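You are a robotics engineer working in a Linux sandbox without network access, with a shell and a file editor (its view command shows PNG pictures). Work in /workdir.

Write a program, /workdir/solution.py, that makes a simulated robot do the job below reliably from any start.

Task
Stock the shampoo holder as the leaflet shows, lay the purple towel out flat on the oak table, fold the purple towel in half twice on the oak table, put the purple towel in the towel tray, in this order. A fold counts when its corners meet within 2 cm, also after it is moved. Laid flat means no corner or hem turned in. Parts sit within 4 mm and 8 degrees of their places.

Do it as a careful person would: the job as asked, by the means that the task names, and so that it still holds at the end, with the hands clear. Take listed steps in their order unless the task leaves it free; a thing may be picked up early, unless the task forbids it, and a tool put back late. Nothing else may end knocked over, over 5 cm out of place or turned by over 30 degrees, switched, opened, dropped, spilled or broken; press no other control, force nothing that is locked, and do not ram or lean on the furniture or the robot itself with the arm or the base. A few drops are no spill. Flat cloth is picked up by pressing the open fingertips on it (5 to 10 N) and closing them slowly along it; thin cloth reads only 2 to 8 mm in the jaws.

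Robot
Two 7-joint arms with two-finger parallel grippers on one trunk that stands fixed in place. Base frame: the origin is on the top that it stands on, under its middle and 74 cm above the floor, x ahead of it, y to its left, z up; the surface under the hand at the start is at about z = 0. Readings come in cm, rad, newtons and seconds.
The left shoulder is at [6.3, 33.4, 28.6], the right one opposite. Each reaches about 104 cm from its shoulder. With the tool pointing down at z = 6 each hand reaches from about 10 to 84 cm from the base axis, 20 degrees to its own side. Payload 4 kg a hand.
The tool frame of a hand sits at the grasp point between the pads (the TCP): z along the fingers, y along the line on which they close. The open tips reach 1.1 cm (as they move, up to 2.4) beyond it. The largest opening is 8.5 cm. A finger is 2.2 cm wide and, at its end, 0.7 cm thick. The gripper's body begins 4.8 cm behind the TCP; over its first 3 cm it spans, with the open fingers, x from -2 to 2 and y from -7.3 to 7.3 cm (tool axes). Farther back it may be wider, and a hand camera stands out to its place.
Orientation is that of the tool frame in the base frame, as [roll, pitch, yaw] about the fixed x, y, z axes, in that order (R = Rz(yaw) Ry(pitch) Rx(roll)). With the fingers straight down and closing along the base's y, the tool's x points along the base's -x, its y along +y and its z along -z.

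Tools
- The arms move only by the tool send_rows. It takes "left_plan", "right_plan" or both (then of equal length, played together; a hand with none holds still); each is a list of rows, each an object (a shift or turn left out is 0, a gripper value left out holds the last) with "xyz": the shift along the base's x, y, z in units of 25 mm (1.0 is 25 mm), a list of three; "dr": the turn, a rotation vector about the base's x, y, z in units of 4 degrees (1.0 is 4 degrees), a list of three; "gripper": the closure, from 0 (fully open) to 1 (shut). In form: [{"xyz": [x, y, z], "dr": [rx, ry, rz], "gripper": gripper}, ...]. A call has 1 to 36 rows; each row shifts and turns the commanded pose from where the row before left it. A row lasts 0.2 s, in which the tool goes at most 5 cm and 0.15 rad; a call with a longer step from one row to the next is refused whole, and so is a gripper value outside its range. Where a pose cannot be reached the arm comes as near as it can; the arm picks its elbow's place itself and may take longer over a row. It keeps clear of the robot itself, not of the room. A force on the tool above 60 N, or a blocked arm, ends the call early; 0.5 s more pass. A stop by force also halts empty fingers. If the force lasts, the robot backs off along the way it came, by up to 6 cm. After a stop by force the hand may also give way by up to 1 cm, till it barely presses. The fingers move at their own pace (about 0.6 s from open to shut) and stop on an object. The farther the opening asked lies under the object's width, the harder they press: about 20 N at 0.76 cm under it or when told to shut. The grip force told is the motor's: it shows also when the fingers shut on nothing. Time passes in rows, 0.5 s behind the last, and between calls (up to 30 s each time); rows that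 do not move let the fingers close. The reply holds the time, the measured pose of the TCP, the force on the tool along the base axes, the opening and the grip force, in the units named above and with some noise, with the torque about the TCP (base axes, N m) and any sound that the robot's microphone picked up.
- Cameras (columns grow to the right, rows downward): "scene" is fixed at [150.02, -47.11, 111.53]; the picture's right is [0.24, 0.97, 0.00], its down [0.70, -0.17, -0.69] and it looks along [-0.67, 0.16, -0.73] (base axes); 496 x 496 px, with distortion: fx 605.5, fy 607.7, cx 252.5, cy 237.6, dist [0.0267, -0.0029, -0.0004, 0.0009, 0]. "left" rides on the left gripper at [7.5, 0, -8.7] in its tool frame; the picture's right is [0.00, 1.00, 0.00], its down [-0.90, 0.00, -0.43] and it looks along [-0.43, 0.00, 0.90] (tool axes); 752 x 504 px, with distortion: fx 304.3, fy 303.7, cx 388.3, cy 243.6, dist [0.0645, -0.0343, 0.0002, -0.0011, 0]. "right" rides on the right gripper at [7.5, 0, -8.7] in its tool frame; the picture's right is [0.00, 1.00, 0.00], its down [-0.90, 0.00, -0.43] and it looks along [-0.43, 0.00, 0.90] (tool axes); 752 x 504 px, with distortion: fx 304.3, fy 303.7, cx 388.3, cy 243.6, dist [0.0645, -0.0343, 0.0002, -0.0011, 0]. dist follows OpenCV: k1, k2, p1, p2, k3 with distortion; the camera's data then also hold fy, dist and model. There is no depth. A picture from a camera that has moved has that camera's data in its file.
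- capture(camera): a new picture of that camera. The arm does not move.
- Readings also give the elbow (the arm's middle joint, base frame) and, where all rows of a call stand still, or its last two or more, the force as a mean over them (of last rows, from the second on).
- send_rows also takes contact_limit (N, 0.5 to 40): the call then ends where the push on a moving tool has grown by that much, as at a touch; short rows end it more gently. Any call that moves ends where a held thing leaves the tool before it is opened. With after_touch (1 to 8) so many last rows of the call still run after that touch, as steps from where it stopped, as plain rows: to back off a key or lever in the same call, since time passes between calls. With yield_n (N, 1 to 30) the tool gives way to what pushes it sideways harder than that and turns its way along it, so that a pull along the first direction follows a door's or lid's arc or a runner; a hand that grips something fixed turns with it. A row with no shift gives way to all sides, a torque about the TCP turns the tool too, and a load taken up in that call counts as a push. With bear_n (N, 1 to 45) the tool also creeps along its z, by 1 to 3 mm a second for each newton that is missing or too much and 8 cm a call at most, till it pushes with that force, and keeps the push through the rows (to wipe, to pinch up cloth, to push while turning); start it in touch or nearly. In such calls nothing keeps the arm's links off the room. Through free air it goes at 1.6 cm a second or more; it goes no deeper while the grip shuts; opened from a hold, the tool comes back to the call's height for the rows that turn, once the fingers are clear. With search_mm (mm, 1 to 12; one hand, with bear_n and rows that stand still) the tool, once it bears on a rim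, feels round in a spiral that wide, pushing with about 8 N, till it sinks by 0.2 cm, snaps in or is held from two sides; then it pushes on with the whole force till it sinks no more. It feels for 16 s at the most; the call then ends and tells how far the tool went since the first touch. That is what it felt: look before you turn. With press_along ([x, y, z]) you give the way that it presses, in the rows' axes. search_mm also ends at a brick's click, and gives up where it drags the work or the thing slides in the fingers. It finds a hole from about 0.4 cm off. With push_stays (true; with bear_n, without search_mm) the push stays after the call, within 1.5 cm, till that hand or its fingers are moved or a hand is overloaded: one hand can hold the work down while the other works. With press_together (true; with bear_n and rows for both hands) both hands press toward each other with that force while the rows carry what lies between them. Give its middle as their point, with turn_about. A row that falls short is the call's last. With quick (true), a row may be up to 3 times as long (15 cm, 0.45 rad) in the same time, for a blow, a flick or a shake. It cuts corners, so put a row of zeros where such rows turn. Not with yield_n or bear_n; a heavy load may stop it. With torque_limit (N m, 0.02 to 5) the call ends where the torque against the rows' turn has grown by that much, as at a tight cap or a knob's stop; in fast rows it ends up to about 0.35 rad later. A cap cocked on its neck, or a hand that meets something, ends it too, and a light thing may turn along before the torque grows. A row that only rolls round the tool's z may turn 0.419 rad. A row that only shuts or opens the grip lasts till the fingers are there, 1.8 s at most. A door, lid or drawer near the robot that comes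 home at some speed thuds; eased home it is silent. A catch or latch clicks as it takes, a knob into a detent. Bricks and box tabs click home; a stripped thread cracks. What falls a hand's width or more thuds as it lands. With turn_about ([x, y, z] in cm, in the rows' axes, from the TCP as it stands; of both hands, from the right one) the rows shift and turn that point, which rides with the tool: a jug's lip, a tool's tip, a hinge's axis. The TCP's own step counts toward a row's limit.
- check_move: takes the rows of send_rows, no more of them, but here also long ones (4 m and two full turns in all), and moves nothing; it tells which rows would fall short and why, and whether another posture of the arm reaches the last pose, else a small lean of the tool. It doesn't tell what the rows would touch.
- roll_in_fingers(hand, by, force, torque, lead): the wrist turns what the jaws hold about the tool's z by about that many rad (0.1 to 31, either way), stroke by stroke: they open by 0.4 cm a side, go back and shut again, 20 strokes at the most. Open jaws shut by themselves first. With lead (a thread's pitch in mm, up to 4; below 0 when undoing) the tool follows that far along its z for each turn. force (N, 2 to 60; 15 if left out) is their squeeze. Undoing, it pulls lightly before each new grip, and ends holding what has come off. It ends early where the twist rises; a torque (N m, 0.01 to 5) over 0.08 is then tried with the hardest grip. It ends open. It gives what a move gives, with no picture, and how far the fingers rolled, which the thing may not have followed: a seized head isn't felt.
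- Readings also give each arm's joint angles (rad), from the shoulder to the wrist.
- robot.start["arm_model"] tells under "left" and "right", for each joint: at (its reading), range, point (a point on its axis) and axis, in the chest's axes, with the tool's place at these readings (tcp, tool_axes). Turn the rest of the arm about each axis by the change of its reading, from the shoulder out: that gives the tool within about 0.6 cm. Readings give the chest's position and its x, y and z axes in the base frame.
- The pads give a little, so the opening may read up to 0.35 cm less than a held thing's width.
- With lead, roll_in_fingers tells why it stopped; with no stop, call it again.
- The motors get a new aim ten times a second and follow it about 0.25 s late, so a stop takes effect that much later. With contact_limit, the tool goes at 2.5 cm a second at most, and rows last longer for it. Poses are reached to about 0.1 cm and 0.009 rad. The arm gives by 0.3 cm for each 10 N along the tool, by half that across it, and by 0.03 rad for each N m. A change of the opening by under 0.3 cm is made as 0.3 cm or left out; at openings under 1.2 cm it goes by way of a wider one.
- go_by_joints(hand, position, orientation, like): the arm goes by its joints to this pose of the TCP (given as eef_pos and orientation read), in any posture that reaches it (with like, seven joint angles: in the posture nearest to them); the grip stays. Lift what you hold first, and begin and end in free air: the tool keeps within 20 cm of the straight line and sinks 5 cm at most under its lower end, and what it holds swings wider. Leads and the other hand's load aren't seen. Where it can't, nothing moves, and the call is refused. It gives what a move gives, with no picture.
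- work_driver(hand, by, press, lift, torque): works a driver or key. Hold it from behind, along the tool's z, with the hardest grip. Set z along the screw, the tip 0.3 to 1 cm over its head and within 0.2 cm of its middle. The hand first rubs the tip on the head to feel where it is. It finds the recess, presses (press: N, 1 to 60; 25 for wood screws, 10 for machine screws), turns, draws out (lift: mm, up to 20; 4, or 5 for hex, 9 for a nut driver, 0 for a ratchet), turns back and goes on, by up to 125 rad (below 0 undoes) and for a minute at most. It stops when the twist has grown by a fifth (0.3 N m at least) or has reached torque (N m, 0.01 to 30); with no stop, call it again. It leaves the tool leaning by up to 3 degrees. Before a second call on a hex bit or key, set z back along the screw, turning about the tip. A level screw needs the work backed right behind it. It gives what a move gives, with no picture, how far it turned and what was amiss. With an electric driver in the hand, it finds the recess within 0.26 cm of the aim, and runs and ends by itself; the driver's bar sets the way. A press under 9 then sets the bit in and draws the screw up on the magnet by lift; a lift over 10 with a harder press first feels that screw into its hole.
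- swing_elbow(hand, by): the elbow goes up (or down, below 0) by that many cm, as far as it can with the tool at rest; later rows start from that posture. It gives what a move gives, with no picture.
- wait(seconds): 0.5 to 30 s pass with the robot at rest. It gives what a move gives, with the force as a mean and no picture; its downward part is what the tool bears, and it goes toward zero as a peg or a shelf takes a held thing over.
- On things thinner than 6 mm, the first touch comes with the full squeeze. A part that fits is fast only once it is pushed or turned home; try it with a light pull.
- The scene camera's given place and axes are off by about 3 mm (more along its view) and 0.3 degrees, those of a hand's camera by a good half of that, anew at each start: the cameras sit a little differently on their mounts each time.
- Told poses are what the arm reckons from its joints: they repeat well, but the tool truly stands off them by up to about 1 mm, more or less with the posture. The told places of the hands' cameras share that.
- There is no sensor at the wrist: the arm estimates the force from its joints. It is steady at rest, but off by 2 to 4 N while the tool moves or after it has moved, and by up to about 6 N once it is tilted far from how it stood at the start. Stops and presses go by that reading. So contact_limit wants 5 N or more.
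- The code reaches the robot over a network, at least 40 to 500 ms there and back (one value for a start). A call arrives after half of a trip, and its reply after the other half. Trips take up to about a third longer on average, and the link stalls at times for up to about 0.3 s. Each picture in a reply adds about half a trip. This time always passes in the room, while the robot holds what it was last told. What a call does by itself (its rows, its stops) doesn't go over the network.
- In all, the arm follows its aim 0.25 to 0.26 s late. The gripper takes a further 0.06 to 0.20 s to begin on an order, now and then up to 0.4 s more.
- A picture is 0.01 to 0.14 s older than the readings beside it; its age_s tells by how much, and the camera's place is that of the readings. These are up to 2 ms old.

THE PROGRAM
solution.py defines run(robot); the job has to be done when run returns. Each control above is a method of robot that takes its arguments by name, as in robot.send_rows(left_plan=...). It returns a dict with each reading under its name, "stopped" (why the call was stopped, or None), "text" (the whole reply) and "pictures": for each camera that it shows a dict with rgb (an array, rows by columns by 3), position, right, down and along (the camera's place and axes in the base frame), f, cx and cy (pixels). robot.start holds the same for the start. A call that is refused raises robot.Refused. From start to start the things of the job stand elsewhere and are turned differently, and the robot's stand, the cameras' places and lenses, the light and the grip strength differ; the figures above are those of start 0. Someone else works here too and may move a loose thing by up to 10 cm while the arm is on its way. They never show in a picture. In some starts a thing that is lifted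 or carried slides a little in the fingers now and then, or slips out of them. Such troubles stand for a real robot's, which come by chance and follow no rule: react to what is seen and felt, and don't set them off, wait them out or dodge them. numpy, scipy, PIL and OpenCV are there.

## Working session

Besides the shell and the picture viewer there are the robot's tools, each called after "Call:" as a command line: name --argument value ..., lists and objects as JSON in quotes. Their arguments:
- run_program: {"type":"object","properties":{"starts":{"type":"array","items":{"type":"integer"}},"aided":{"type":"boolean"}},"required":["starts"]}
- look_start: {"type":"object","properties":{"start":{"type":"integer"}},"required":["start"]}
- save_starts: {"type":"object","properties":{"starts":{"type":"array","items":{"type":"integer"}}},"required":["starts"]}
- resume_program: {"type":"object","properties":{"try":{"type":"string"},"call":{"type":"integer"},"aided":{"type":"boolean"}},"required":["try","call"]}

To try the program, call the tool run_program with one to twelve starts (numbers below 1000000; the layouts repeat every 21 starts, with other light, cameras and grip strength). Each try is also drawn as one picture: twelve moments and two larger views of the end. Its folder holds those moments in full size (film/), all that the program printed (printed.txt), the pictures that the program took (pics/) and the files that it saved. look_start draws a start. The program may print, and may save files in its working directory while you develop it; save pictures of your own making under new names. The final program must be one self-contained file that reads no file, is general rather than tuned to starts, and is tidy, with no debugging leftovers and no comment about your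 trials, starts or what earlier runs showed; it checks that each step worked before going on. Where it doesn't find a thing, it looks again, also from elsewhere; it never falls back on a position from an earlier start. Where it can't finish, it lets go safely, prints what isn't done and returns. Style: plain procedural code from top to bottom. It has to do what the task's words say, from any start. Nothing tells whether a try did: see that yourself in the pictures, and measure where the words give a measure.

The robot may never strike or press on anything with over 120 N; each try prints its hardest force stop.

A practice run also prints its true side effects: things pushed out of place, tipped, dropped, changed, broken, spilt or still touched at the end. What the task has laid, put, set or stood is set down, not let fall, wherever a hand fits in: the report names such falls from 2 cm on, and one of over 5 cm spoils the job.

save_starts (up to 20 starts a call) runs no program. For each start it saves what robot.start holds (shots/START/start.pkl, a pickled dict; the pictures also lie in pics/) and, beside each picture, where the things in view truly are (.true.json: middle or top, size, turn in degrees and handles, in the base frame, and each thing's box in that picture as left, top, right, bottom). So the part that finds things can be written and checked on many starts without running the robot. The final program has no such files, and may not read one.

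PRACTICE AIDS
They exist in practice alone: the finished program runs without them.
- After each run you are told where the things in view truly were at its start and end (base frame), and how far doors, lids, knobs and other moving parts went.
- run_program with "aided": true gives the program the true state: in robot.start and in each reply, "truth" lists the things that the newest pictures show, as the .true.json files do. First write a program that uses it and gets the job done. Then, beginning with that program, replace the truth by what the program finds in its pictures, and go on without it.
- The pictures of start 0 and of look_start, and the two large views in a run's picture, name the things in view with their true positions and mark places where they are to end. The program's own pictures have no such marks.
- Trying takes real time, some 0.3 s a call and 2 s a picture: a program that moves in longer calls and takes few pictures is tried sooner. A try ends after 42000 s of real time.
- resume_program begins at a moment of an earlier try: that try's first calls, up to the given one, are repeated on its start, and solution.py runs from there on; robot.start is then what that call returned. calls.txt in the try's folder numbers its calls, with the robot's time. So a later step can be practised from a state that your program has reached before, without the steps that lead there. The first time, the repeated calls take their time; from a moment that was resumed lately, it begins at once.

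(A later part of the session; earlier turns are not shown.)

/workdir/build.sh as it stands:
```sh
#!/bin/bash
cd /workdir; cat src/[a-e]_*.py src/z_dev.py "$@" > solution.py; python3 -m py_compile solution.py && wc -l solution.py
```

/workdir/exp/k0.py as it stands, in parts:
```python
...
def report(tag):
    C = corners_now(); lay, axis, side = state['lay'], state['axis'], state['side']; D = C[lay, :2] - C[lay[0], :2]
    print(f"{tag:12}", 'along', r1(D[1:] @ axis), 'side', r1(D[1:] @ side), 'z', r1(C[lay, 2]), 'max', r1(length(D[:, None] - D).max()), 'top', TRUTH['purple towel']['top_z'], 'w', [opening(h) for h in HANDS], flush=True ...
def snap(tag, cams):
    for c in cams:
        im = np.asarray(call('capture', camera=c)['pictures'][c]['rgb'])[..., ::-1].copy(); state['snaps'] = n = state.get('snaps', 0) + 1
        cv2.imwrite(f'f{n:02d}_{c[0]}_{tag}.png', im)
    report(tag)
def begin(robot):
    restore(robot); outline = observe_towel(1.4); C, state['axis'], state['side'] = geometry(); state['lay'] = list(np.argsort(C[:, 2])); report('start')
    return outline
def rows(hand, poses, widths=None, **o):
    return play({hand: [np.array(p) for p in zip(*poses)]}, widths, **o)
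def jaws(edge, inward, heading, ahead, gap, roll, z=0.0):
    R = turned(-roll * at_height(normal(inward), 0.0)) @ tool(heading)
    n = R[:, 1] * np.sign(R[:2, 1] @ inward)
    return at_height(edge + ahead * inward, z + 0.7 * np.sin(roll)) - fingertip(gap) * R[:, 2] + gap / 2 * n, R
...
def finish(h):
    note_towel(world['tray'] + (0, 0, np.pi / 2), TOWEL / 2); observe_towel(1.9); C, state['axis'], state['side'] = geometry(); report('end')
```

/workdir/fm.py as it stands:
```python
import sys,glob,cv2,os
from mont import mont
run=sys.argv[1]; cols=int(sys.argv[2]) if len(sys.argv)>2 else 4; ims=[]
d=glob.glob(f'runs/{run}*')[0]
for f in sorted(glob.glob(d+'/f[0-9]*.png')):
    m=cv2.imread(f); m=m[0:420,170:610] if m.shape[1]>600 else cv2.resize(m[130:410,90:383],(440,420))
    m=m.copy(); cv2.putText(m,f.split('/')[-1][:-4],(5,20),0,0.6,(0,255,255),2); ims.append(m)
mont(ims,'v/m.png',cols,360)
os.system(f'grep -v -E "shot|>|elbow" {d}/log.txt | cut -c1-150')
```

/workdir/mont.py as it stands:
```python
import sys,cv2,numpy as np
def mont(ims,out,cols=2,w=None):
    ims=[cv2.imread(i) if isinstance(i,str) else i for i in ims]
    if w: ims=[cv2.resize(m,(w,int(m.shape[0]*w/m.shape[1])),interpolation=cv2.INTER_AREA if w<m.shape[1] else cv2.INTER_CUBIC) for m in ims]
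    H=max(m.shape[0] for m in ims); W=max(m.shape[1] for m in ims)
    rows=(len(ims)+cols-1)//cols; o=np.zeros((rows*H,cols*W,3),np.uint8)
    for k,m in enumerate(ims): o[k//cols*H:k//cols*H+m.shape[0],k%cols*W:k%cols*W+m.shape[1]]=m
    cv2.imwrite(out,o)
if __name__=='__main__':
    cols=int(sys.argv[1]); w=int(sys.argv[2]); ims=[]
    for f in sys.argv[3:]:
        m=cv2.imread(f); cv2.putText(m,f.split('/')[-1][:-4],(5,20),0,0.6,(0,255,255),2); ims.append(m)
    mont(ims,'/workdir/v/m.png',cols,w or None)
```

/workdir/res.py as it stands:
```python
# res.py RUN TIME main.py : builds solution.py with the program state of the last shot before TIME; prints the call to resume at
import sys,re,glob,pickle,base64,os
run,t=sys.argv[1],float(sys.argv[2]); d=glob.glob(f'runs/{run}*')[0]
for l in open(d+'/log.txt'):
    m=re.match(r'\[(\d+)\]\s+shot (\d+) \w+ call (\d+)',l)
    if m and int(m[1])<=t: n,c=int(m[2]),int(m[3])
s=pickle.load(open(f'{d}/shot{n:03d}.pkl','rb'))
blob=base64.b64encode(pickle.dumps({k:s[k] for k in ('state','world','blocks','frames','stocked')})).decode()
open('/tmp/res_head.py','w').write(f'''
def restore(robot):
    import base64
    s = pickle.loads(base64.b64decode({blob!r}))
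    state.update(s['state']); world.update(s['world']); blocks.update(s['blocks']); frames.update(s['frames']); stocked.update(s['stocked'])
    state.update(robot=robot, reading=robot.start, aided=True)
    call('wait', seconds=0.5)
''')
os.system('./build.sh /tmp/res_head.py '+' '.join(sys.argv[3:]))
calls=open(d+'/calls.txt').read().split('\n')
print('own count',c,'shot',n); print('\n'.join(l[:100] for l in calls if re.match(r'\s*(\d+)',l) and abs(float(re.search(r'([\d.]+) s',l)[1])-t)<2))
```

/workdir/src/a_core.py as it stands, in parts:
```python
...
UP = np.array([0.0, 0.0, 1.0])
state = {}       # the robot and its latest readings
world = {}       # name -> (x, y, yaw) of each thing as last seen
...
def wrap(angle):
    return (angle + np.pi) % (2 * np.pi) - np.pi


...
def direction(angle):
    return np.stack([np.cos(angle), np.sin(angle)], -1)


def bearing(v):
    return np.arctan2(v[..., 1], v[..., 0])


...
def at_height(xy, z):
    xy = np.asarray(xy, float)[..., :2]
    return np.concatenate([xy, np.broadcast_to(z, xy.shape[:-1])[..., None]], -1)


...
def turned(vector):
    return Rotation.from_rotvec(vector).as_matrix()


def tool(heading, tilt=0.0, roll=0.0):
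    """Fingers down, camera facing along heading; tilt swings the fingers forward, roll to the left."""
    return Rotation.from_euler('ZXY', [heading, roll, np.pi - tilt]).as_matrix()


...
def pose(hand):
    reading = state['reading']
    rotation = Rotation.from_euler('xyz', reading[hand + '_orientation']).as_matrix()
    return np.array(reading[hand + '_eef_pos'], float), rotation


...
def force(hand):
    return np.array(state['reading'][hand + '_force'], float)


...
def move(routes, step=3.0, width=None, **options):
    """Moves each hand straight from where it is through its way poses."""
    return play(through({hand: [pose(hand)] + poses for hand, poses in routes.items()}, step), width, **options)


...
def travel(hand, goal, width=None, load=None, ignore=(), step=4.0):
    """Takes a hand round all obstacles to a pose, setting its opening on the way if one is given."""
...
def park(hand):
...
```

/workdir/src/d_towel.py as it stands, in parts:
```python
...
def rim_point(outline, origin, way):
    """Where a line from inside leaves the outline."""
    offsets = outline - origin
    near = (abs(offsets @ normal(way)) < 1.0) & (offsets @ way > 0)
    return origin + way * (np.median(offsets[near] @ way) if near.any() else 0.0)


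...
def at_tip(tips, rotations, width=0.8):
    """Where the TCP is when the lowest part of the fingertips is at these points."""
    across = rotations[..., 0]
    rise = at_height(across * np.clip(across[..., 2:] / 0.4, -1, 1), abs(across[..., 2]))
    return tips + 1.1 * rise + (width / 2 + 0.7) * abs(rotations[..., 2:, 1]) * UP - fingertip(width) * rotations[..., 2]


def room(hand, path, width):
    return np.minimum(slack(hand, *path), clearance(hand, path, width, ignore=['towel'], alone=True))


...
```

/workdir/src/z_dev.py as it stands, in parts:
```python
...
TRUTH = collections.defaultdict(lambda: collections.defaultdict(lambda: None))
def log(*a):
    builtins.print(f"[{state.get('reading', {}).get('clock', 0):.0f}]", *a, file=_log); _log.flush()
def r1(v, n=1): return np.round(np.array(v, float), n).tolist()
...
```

View /workdir/v/m.png

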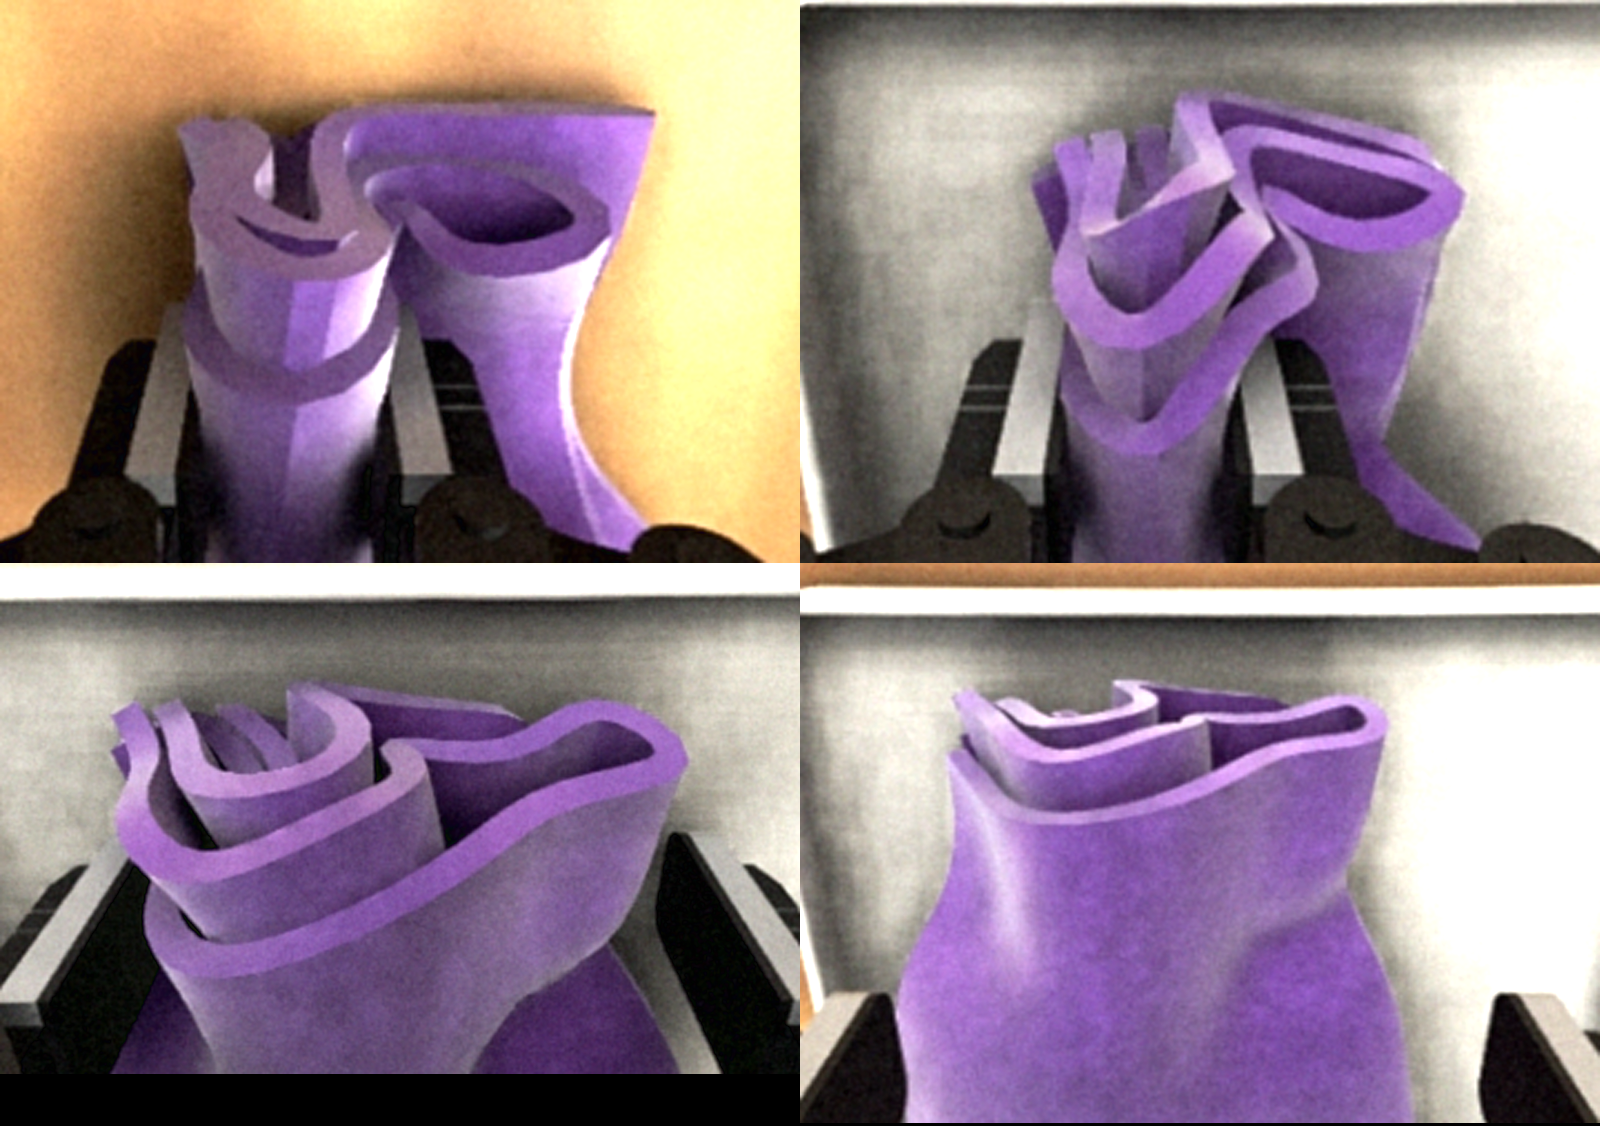

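```bash
cd /workdir && cat > exp/k7.py <<'EOF'
BACK, MARGIN, Z, G = 3.0, 1.3, 1.2, 4.5
def run(robot):
    try:
        outline = begin(robot); axis, side = state['axis'], state['side']; c = world['towel'][:2].copy(); A = 'left'
        end = rim_point(outline, c, axis); flank = rim_point(outline, end - BACK * axis, side); R0 = tool(bearing(-axis))
        def ruck(g, z, flank=flank, side=side, R=R0):
            g = max(g, 1.8); return at_tip(at_height(flank - (MARGIN + g / 2) * side, z), R, g), R
        park('right'); travel(A, ruck(8.5, 8.0), 8.5); move({A: [ruck(8.5, 2.8)]}, 1.5); f0 = force(A)
        move({A: [ruck(8.5, Z)]}, 0.4); log(r1(force(A) - f0)); report('pressed')
        gaps = np.r_[np.arange(8.0, G - 0.1, -0.5), G]; rows(A, [ruck(g, Z) for g in gaps], gaps); log(r1(force(A) - f0)); snap('arch', [A])
        p, R = ruck(G, Z); rows(A, [(p + z * UP, R) for z in (0.5, 1.0, 1.5, 2.5, 4, 6, 8)], [G, G + 0.5, G + 1.2, G + 2, G + 2, G + 2, G + 2]); snap('free', [A])
        edge = rim_point(outline, flank - (MARGIN + G / 2) * side, axis); inward = -axis; heading = bearing(-side); w = 6.5
        J = lambda a, g, z=0.0, r=0.9: jaws(edge, inward, heading, a, g, r, z)
        travel(A, J(-4, w, 6.0), w); move({A: [J(-2.0, w, 0.8)]}, 1.5); move({A: [J(-1.0, w, 0.05)]}, 0.5); snap('before', [A])
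        move({A: [J(1.8, w, 0.05)]}, 0.5); snap('in', [A])
        move({A: [J(3.0, w, 1.2, 1.05)]}, 0.5); snap('deep', [A])
        gaps = np.r_[np.arange(6.0, 0, -0.6), 0, 0]; rows(A, [J(3.0, max(g, 1.0), 1.2, 1.05) for g in gaps], gaps); snap('shut', [A])
        move({A: [J(4, 1.0, 6.0, 0.9), J(15, 1.0, 22.0, 0.5)]}, 1.5); snap('up', [A, 'scene']); log(TRUTH['purple towel']['centre'], r1(pose(A)[0]))
        tray = world['tray']; axis2 = -direction(tray[2] + np.pi / 2) * np.sign(direction(tray[2] + np.pi / 2)[0]); turn = wrap(bearing(axis2) - bearing(axis))
        side2 = turned(turn * UP)[:2, :2] @ side; edge2 = tray[:2] + 11.5 * axis2 + 3.2 * side2
        K = lambda a, g, z, r: jaws(edge2, -axis2, heading + turn, a, g, r, z + 0.5)
        move({A: [K(21, 1.0, 24.0, 0.5)]}, 2.5); state['axis'], state['side'] = axis2, side2; snap('over', ['scene']); log(TRUTH['purple towel']['centre'], r1(pose(A)[0]))
        move({A: [K(21, 1.0, 20.5, 0.5), K(17, 1.0, 15, 0.6), K(6, 1.0, 5.5, 0.9), K(3, 1.0, 2.0, 1.0)]}, 1.3); snap('down', [A]); log(r1(room(A, K(3, 4.0, 2.0, 1.0), 4.0)))
        gaps = np.arange(1.5, 4.6, 0.75); rows(A, [K(3, g, 2.0, 1.0) for g in gaps], gaps); snap('open', [A])
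        move({A: [K(1, 4.5, 1.5, 0.9), K(-1.5, 4.5, 2.2, 0.9), K(-3, 4.5, 7, 0.9)]}, 0.7); snap('out', [A]); finish(A); snap('end', [A])
    except Exception: log(traceback.format_exc())
EOF
python3 res.py 029_start13 291 exp/k0.py exp/k7.py
```

```text
1767 solution.py
own count 136 shot 29
135 291.4 s send_rows
136 291.5 s capture
137 291.8 s check_move
138 292.0 s check_move
```

Call:
resume_program --try "029_start13" --call 136 --aided true

```text
start 13: the program ran to its end; ended at 339 s after 42 calls; force stops 0; side effects: basin towel is still touched; picture: runs/037_start13/film.png
truly, at the start (base frame, cm): shampoo holder middle [51.8, -18.1, 1.5], turned -31.0 degrees; small shampoo bottle middle [74.7, -21.3, 5.8], turned 55.0 degrees; small rinse bottle middle [65.0, -33.8, 5.8], turned 133.0 degrees; scalp tonic bottle middle [58.0, -1.1, 5.8], turned -32.0 degrees; small mask tub middle [67.5, -46.5, 2.1], turned -95.0 degrees; scalp brush middle [70.4, -10.6, 2.4], turned 153.0 degrees; purple towel middle [61.2, 14.9, 2.1], its own corners [[64.0, 16.3, 0.3], [70.8, 10.0, 1.8], [69.2, 9.5, 4.8], [44.6, 10.6, 0.7]], 30% lying open; oak table top [49.8, 9.0, 0.0], turned 90.0 degrees; towel tray top [68.0, 45.5, 0.5], turned 90.0 degrees; shampoo holder leaflet middle [26.7, -9.9, 13.3], turned 97.0 degrees
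truly, at the end (base frame, cm): shampoo holder middle [51.8, -18.1, 1.5], turned -31.0 degrees; small shampoo bottle middle [74.7, -21.3, 5.8], turned 55.0 degrees; small rinse bottle middle [65.0, -33.8, 5.8], turned 133.0 degrees; scalp tonic bottle middle [58.0, -1.1, 5.8], turned -32.0 degrees; small mask tub middle [67.5, -46.5, 2.1], turned -95.0 degrees; scalp brush middle [70.4, -10.6, 2.4], turned 153.0 degrees; purple towel middle [70.6, 44.3, 5.9], its own corners [[72.7, 44.1, 13.2], [69.1, 50.3, 0.8], [72.7, 46.5, 14.6], [73.7, 45.0, 14.3]], 14% lying open; oak table top [49.8, 9.0, 0.0], turned 90.0 degrees; towel tray middle [68.0, 45.5, 1.1], turned 90.0 degrees
```

```bash
cd /workdir && python3 fm.py 037 5
```

```text
[294] towel [37.36, 29.33, 1.46] [22.3, 13.45] area 0.252 1 T [[42.2, 17.4, 0.8], [42.8, 17.8, 0.3], [42.4, 18.8, 2.1], [42.3, 17.4, 1.5]] open 0.27 t
start        along [0.5, 0.5, -0.9] side [-0.6, -0.5, -0.5] z [0.3, 0.8, 1.5, 2.1] max 1.4 top 3.4 w [8.51, 5.52]
[301] [1.0, 1.9, 4.8]
pressed      along [0.4, 0.5, -0.9] side [-0.6, -0.5, -0.5] z [0.3, 0.5, 1.0, 1.1] max 1.4 top 2.9 w [8.51, 5.52]
[304] [-1.9, 0.2, 6.8]
arch         along [0.5, 0.6, -0.9] side [-0.6, -0.4, -0.5] z [0.2, 0.5, 0.9, 0.9] max 1.5 top 4.1 w [4.39, 5.52]
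free         along [0.5, 0.4, -0.8] side [-0.6, -0.3, -0.6] z [0.3, 0.9, 1.5, 2.1] max 1.3 top 3.1 w [6.55, 5.52]
before       along [0.5, 0.4, -0.8] side [-0.6, -0.3, -0.6] z [0.3, 0.9, 1.5, 2.1] max 1.3 top 3.1 w [6.55, 5.52]
in           along [0.3, 0.3, -1.1] side [-0.6, 0.1, -0.0] z [0.3, 0.8, 2.2, 2.6] max 1.5 top 4.2 w [6.55, 5.52]
deep         along [0.3, -0.2, -1.6] side [-0.5, 0.6, 0.4] z [0.4, 2.1, 4.1, 4.0] max 2.0 top 5.7 w [6.55, 5.52]
shut         along [0.2, 0.0, -1.6] side [-1.1, 0.5, 0.5] z [0.3, 1.7, 2.0, 3.5] max 2.4 top 3.9 w [0.87, 5.52]
up           along [-5.4, -5.8, -7.9] side [11.5, 13.1, 12.9] z [5.9, 23.1, 23.4, 24.0] max 15.1 top 25.0 w [0.85, 5.52]
[328] [39.6, 33.9, 12.8] [40.8, 32.1, 24.6]
over         along [-7.0, -7.3, -8.3] side [10.1, 11.6, 11.6] z [8.1, 25.6, 26.5, 26.1] max 14.3 top 27.5 w [0.85, 5.52]
[332] [78.6, 43.6, 15.2] [77.1, 42.6, 27.2]
down         along [-3.6, -4.6, -3.6] side [6.2, 5.3, 3.8] z [0.8, 13.2, 14.3, 14.6] max 7.2 top 15.2 w [0.85, 5.52]
[339] 1.2
[339] Traceback (most recent call last):
  File "solution.py", line 237, in call
    reply = getattr(state['robot'], control)(**arguments)
           ~~~~~~~~~~~~^^
Refused: row 1 steps farther than a row can; nothing moved

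During handling of the above exception, another exception occurred:

Traceback (most recent call last):
  File "solution.py", line 1765, in run
    gaps = np.arange(1.5, 4.6, 0.75); rows(A, [K(3, g, 2.0, 1.0) for g in gaps], gaps); snap('open', [A])
                                      ~~~~^^^^^^^^^^^^^^^^^^^^^^^^^^^^^^^^^^^^^^^^^^^^
  File "solution.py", line 1725, in rows
    return play({hand: [np.array(p) for p in zip(*poses)]}, widths, **o)
  File "solution.py", line 258, in play
    reply = call('send_rows', **{hand + '_plan': rows[first:first + 36] for hand, rows in plans.items()}, **options)
  File "solution.py", line 1661, in call
    r = _call(control, **arguments)
  File "solution.py", line 239, in call
    raise Trouble(f'{control} was refused: {refusal}')
```

View /workdir/v/m.png

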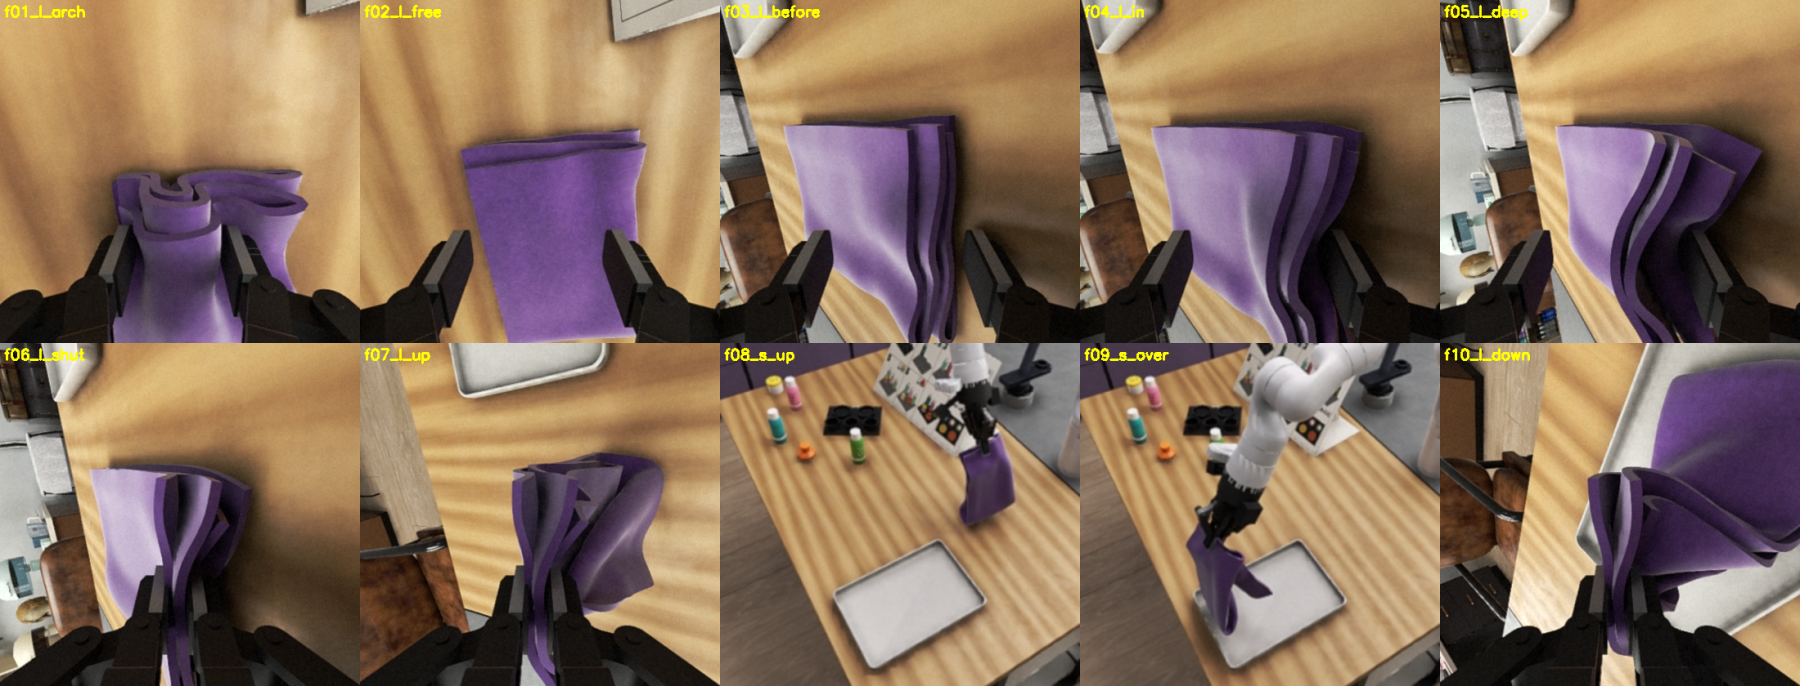

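```bash
cd /workdir && ls && wc -l src/*.py && cat src/a_core.py
```

```text
__pycache__
build.sh
ca.py
cb.py
colstat.py
crop.py
dev.py
exp
fa.py
fm.py
la.py
lg.sh
lib0.py
maps.py
mont.py
pa.py
pics
res.py
runs
shots
solution.py
src
start0
sv.py
t_col.py
t_core.py
t_dim.py
t_dim2.py
t_dim3.py
t_elb.py
t_f.py
t_f2.py
t_hand.py
t_hold.py
t_hold2.py
t_hold3.py
t_k4.py
t_leaf.py
t_nad.py
t_or.py
t_see.py
t_see2.py
t_slide.py
t_sp.py
t_sv.py
t_sv2.py
t_tw.py
t_tw2.py
t_tw3.py
t_v.py
tab.py
tw.py
v
  364 src/a_core.py
  367 src/b_see.py
  351 src/c_stock.py
  566 src/d_towel.py
   52 src/z_dev.py
 1700 total
"""Stock the shampoo holder, then flatten, fold and put away the purple towel.

Lengths are in cm, angles in rad. A pose is (position, rotation matrix) of a hand's TCP;
a path is the same pair with one more leading axis.
"""
import itertools

import cv2
import numpy as np
from scipy import ndimage, optimize
from scipy.spatial.transform import Rotation

HANDS = ('left', 'right')
SIDE = {'left': 1, 'right': -1}
SHOULDER = {'left': np.array([6.0, 33.0, 28.6]), 'right': np.array([6.0, -33.0, 28.6])}
UPPER_ARM, FOREARM, HAND_LENGTH = 42.08, 31.43, 30.95
CAMERA = np.array([7.5, 0.0, -8.7])
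OPEN = 8.5
HEADINGS = np.radians(np.arange(0, 360, 15))
UP = np.array([0.0, 0.0, 1.0])

state = {}       # the robot and its latest readings
world = {}       # name -> (x, y, yaw) of each thing as last seen
frames = {}      # name -> (foot, rotation) of each part for the holder, with z along its axis
blocks = {}      # name -> rounded boxes (x, y, yaw, half length, half width, radius, top) to keep clear of
stocked = set()  # the parts that sit in the holder
random = np.random.default_rng(0)


class Trouble(Exception):
    """A step did not go as planned."""


# ---------------------------------------------------------------- geometry

def wrap(angle):
    return (angle + np.pi) % (2 * np.pi) - np.pi


def length(v):
    return np.linalg.norm(v, axis=-1)


def unit(v):
    return v / np.maximum(length(v), 1e-9)[..., None]


def direction(angle):
    return np.stack([np.cos(angle), np.sin(angle)], -1)


def bearing(v):
    return np.arctan2(v[..., 1], v[..., 0])


def normal(v):
    return np.stack([-v[..., 1], v[..., 0]], -1)


def at_height(xy, z):
    xy = np.asarray(xy, float)[..., :2]
    return np.concatenate([xy, np.broadcast_to(z, xy.shape[:-1])[..., None]], -1)


def placed(place, points):
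    """Points given in a thing's own frame, in the base frame."""
    points = np.array(points, float)
    axis = direction(place[2])
    points[..., :2] = place[:2] + points[..., :1] * axis + points[..., 1:2] * normal(axis)
    return points


def rectangle(size):
    return np.array([[1, 1], [-1, 1], [-1, -1], [1, -1]]) * np.array(size) / 2


def turned(vector):
    return Rotation.from_rotvec(vector).as_matrix()


def tool(heading, tilt=0.0, roll=0.0):
    """Fingers down, camera facing along heading; tilt swings the fingers forward, roll to the left."""
    return Rotation.from_euler('ZXY', [heading, roll, np.pi - tilt]).as_matrix()


def heading_of(rotation):
    return bearing(rotation[..., :2, 1]) - np.pi / 2


def fingertip(opening):
    """How far the tips reach beyond the TCP at this opening."""
    return 5.7 * np.sqrt(1 - ((opening / 2 - 0.6) / 5.7) ** 2) - 3.3


# ---------------------------------------------------------------- reach and clearance

def pose(hand):
    reading = state['reading']
    rotation = Rotation.from_euler('xyz', reading[hand + '_orientation']).as_matrix()
    return np.array(reading[hand + '_eef_pos'], float), rotation


def opening(hand):
    return state['reading'][hand + '_width']


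def force(hand):
    return np.array(state['reading'][hand + '_force'], float)


def posture(hand, position, rotation):
    """Elbow, wrist, shoulder-to-wrist span, wrist bend and wrist twist with the elbow up."""
    axis = rotation[..., 2]
    wrist = position - HAND_LENGTH * axis
    span = length(wrist - SHOULDER[hand])
    along = unit(wrist - SHOULDER[hand])
    ahead = np.clip((UPPER_ARM ** 2 - FOREARM ** 2 + span ** 2) / (2 * span), 0, UPPER_ARM)[..., None]
    elbow = SHOULDER[hand] + ahead * along + np.sqrt(UPPER_ARM ** 2 - ahead ** 2) * unit(UP - along[..., 2:] * along)
    forearm = unit(wrist - elbow)
    bend = np.arccos(np.clip((forearm * axis).sum(-1), -1, 1))
    hinge = np.cross(forearm, axis)
    twist = np.arctan2((hinge * rotation[..., 0]).sum(-1), (hinge * rotation[..., 1]).sum(-1))
    return elbow, wrist, span, bend, -twist % (2 * np.pi)


def slack(hand, position, rotation):
    """How far inside the arm's limits each pose lies, roughly in cm; below 0 it is out of reach."""
    _, wrist, span, bend, twist = posture(hand, position, rotation)
    offset = wrist - SHOULDER[hand]
    return np.minimum.reduce([71.5 - span, span - 26.0, 30 * (1.97 - bend), 30 * (bend - 0.3),
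                              20 * (np.pi - 0.3 - abs(twist - np.pi)),
                              length(offset[..., :2]) - 14.0, 20 * (2.4 - abs(bearing(offset)))])


def hand_spheres(width):
    """Spheres (x, y, z, radius) in the tool frame that cover fingers, body, camera and wrist."""
    tip = fingertip(width)
    half = [(0.55, width / 2 + 0.35, tip - 0.6, 0.6), (-0.55, width / 2 + 0.35, tip - 0.6, 0.6),
            (0, width / 2 + 0.4, tip - 2.2, 1.15), (0, width / 2 + 0.9, tip - 4.2, 1.6),
            (0, 0.25 * width + 3.2, -4.6, 1.7), (0, 0.12 * width + 4.3, -6.8, 2.1), (0, 1.6, -6.8, 2.1),
            (7.8, 3.0, -10.2, 2.3)]
    middle = [(7.8, 0, -10.2, 2.3), (5.0, 0, -12.5, 2.5), (0, 0, -11.0, 4.2)]
    middle += [(0, 0, -z, 4.7) for z in (15, 19, 23, 27, 31)]
    return np.array(half + [(x, -y, z, r) for x, y, z, r in half] + middle)


def spheres(hand, position, rotation, width, load=None):
    """Centres and radii for hand, load and arm at each pose, and how many of them are not on the arm.

    A load is rows of (x, y, z in the tool frame, drop straight down from there, radius)."""
    own = np.insert(hand_spheres(width), 3, 0.0, axis=1)
    own = own if load is None else np.vstack([own, load])
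    centres = position[..., None, :] + own[:, :3] @ np.swapaxes(rotation, -1, -2) - own[:, 3:4] * UP
    elbow, wrist = (joint[..., None, :] for joint in posture(hand, position, rotation)[:2])
    forearm = wrist + (elbow - wrist) * np.linspace(0.2, 1, 5)[:, None]
    upper_arm = elbow + (SHOULDER[hand] - elbow) * np.linspace(0.12, 0.84, 7)[:, None]
    return np.concatenate([centres, forearm, upper_arm], -2), np.r_[own[:, 4], [4.8] * 5, [5.0] * 7], len(own)


def box_distance(points, boxes):
    """Distance of each point from the nearest of the rounded boxes."""
    x, y, yaw, half_x, half_y, radius, top = np.array(boxes, float).T
    dx, dy = points[..., :1] - x, points[..., 1:2] - y
    a = abs(dx * np.cos(yaw) + dy * np.sin(yaw)) - half_x
    b = abs(dy * np.cos(yaw) - dx * np.sin(yaw)) - half_y
    side = np.hypot(np.maximum(a, 0), np.maximum(b, 0)) + np.minimum(np.maximum(a, b), 0) - radius
    above = points[..., 2:] - top
    return (np.hypot(np.maximum(side, 0), np.maximum(above, 0)) + np.minimum(np.maximum(side, above), 0)).min(-1)


def stand_boxes(hands=HANDS):
    """The robot's camera post and the feet of the given arms."""
    feet = [(*SHOULDER[hand][:2], 0, 0, 0, 5.5, 35) for hand in hands]
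    return [(0, 0, 0, 0, 0, 6.0, 16), (0, 0, 0, 0, 0, 3.5, 150)] + feet


def other(hand):
    return HANDS[1 - HANDS.index(hand)]


def arms_apart(first, second):
    gaps = length(first[0][..., :, None, :] - second[0][..., None, :, :]) - first[1][:, None] - second[1]
    return gaps.min((-1, -2))


def clearance(hand, path, width, load=None, ignore=(), alone=False):
    """The least gap to things, the stand and (unless alone) the other arm at each pose."""
    centres, radii, count = spheres(hand, *path, width, load)
    boxes = stand_boxes([other(hand)]) + [box for name in blocks if name not in ignore for box in blocks[name]]
    gap = (box_distance(centres, boxes) - radii).min(-1)
    gap = np.minimum(gap, (box_distance(centres, stand_boxes([hand])[-1:]) - radii)[..., :count].min(-1))
    gap = np.minimum(gap, (centres[..., 2] - radii)[..., radii > 2].min(-1))
    if not alone:
        resting = spheres(other(hand), *pose(other(hand)), opening(other(hand)))
        gap = np.minimum(gap, arms_apart((centres, radii), resting) - 3.0)
    return gap


def leaned(hand, position, rotation, wanted=1.0):
    """The pose leaned outward or inward just enough to be within reach."""
    angles = np.array(sorted(np.arange(-0.6, 1.25, 0.05), key=abs))
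    axis = at_height(-normal(unit((position - SHOULDER[hand])[:2])), 0.0)
    options = turned(angles[:, None] * axis) @ rotation
    room = slack(hand, position[None], options)
    return position, options[np.argmax(np.minimum(room, wanted))]


# ---------------------------------------------------------------- motion

def through(routes, step=4.0):
    """Paths of equal length through the way poses of each hand, none turning past the wrist's stop."""
    paths = {hand: ([], []) for hand in routes}
    for leg in range(len(next(iter(routes.values()))) - 1):
        moves, count = {}, 1
        for hand, poses in routes.items():
            ends = poses[leg:leg + 2]
            joints = [posture(hand, *end) for end in ends]
            start, goal = (bearing(wrist - SHOULDER[hand]) + twist for _, wrist, _, _, twist in joints)
            spin = goal - start + wrap(heading_of(ends[1][1]) - heading_of(ends[0][1]) - goal + start)
            rest = Rotation.from_matrix(turned(-spin * UP) @ ends[1][1] @ ends[0][1].T).as_rotvec()
            moves[hand] = spin, rest
            count = max(count, length(ends[1][0] - ends[0][0]) / step, np.hypot(spin, length(rest)) / 0.135)
        share = np.linspace(0, 1, int(np.ceil(count)) + 1)[1:, None]
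        for hand, (spin, rest) in moves.items():
            (start, rotation), (goal, _) = routes[hand][leg:leg + 2]
            paths[hand][0].append(start + share * (goal - start))
            paths[hand][1].append(turned(share * spin * UP) @ turned(share * rest) @ rotation)
    return {hand: (np.concatenate(path[0]), np.concatenate(path[1])) for hand, path in paths.items()}


def path_through(hand, poses, step=4.0):
    return through({hand: poses}, step)[hand]


def call(control, **arguments):
    try:
        reply = getattr(state['robot'], control)(**arguments)
    except state['robot'].Refused as refusal:
        raise Trouble(f'{control} was refused: {refusal}')
    if 'left_eef_pos' in reply:
        state['reading'] = reply
    return reply


def play(paths, widths=None, **options):
    """Sends the paths, with an opening for each row if given; tells whether they ran to their end."""
    plans = {}
    for hand, (positions, rotations) in paths.items():
        here, facing = pose(hand)
        shifts = np.diff(np.vstack([here, positions]), axis=0) / 2.5
        before = np.concatenate([facing[None], rotations[:-1]])
        turns = Rotation.from_matrix(rotations @ np.swapaxes(before, 1, 2)).as_rotvec(degrees=True) / 4
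        plans[hand] = [{'xyz': shift.tolist(), 'dr': turn.tolist()} for shift, turn in zip(shifts, turns)]
        if widths is not None:
            for row, width in zip(plans[hand], np.broadcast_to(widths, len(shifts))):
                row['gripper'] = float(np.clip(1 - width / OPEN, 0, 1))
    for first in range(0, len(next(iter(plans.values()))), 36):
        reply = call('send_rows', **{hand + '_plan': rows[first:first + 36] for hand, rows in plans.items()}, **options)
        for hand, (positions, rotations) in paths.items():
            here, facing = pose(hand)
            last = min(first + 36, len(positions)) - 1
            astray = Rotation.from_matrix(facing @ rotations[last].T).magnitude()
            if reply['stopped'] or length(here - positions[last]) > 1.5 or astray > 0.12:
                return False
    return True


def move(routes, step=3.0, width=None, **options):
    """Moves each hand straight from where it is through its way poses."""
    return play(through({hand: [pose(hand)] + poses for hand, poses in routes.items()}, step), width, **options)


def set_opening(hands, width):
    row = {'gripper': float(np.clip(1 - width / OPEN, 0, 1))}
    call('send_rows', **{hand + '_plan': [row] for hand in hands})


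def detours(hand, start, goal):
    """Ever more roundabout lists of way poses between two poses."""
    def lifted(end, height, shift=(0.0, 0.0)):
        return leaned(hand, at_height(end[0][:2] + shift, max(height, end[0][2])), end[1])

    yield []
    for height in (10, 16, 22, 28, 34, 40, 46):
        yield [lifted(start, height), lifted(goal, height)]
    for _ in range(250):
        height = random.uniform(12, 48)
        positions, rotations = path_through(hand, [start, goal])
        middle = (start[0] + goal[0]) / 2, rotations[len(rotations) // 2]
        yield [lifted(start, random.uniform(0, height), random.normal(0, 3, 2)),
               lifted(middle, height, random.normal(0, 14, 2)),
               lifted(goal, random.uniform(0, height), random.normal(0, 3, 2))]


def route(hand, start, goal, width, load=None, ignore=(), step=4.0):
    """A path that is within reach and clear of everything, or None."""
    ends = np.array([start[0], goal[0]]), np.array([start[1], goal[1]])
    end_gaps, end_slack = clearance(hand, ends, width, load, ignore), slack(hand, *ends)
    if arms_apart(spheres(hand, *goal, width), spheres(other(hand), *pose(other(hand)), opening(other(hand)))) < 1.5:
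        return None
    for ways in detours(hand, start, goal):
        positions, rotations = path = path_through(hand, [start] + ways + [goal], min(step, 2.5))
        if slack(hand, *path).min() < min(0, end_slack.min() - 0.3):
            continue
        from_ends = length(positions[:, None] - ends[0])
        needed = np.minimum(2.5, (end_gaps - 0.3 + 0.2 * from_ends).min(1))
        if (clearance(hand, path, width, load, ignore) >= needed).all():
            return path_through(hand, [start] + ways + [goal], step)
    return None


def raise_elbow(hand):
    """The elbow drifts sideways as the wrist turns; this brings it back to the top, where all plans assume it."""
    off = posture(hand, *pose(hand))[0] - state['reading'][hand + '_elbow']
    if length(off) > 9:
        t = state['reading']['clock']
        call('swing_elbow', hand=hand, by=float(off[2] + 1))
        log('   elbow', r1(off), r1(posture(hand, *pose(hand))[0] - state['reading'][hand + '_elbow']), r1(state['reading']['clock'] - t))


def travel(hand, goal, width=None, load=None, ignore=(), step=4.0):
    """Takes a hand round all obstacles to a pose, setting its opening on the way if one is given."""
    path = route(hand, pose(hand), goal, max(opening(hand), width or 0), load, ignore, step)
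    if path is None:
        raise Trouble(f'the {hand} hand has no free way')
    for first in range(0, len(path[0]), 14):
        raise_elbow(hand)
        if not play({hand: [part[first:first + 14] for part in path]}, width):
            raise Trouble(f'the {hand} hand did not arrive')
    raise_elbow(hand)


def overhead(hand, azimuth, radius=42.0, height=42.0, tilt=-0.45):
    """A high pose, its azimuth counted toward the arm's own side."""
    azimuth *= SIDE[hand]
    return at_height(SHOULDER[hand][:2] + radius * direction(azimuth), height), tool(azimuth + np.pi, tilt)


def contorted(hand):
    """Whether the shoulder has swung through to its other posture, which lies close to the joints' stops."""
    return abs(state['reading'][hand + '_joint angles'][2]) > 1.6


def park(hand):
    goal = overhead(hand, 0.7, radius=38.0, height=38.0, tilt=-0.2)
    if length(pose(hand)[0] - goal[0]) > 1:
        travel(hand, goal)
    if contorted(hand):
        log('   contorted', hand)
        straighten(hand, goal)


def straighten(hand, goal):
    """Lifts a hand clear, then goes to a high pose in the elbow-up posture that all plans assume."""
    position, rotation = pose(hand)
    if position[2] < 36:
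        inward = unit(position - SHOULDER[hand])[:2] * np.clip(length((position - SHOULDER[hand])[:2]) - 55, 0, 6)
        move({hand: [(at_height(position[:2] - inward, 37.0), rotation)]})
    elbow, wrist, span, bend, twist = posture(hand, *goal)
    flex = np.arccos((span ** 2 - UPPER_ARM ** 2 - FOREARM ** 2) / (2 * UPPER_ARM * FOREARM))
    joints = [-SIDE[hand] * bearing(wrist - SHOULDER[hand]), np.arccos(unit(elbow - SHOULDER[hand])[2]),
              0, flex, 0, bend, SIDE[hand] * (np.pi - twist)]
    call('go_by_joints', hand=hand, position=goal[0].tolist(), like=[float(angle) for angle in joints],
         orientation=Rotation.from_matrix(goal[1]).as_euler('xyz').tolist())
```

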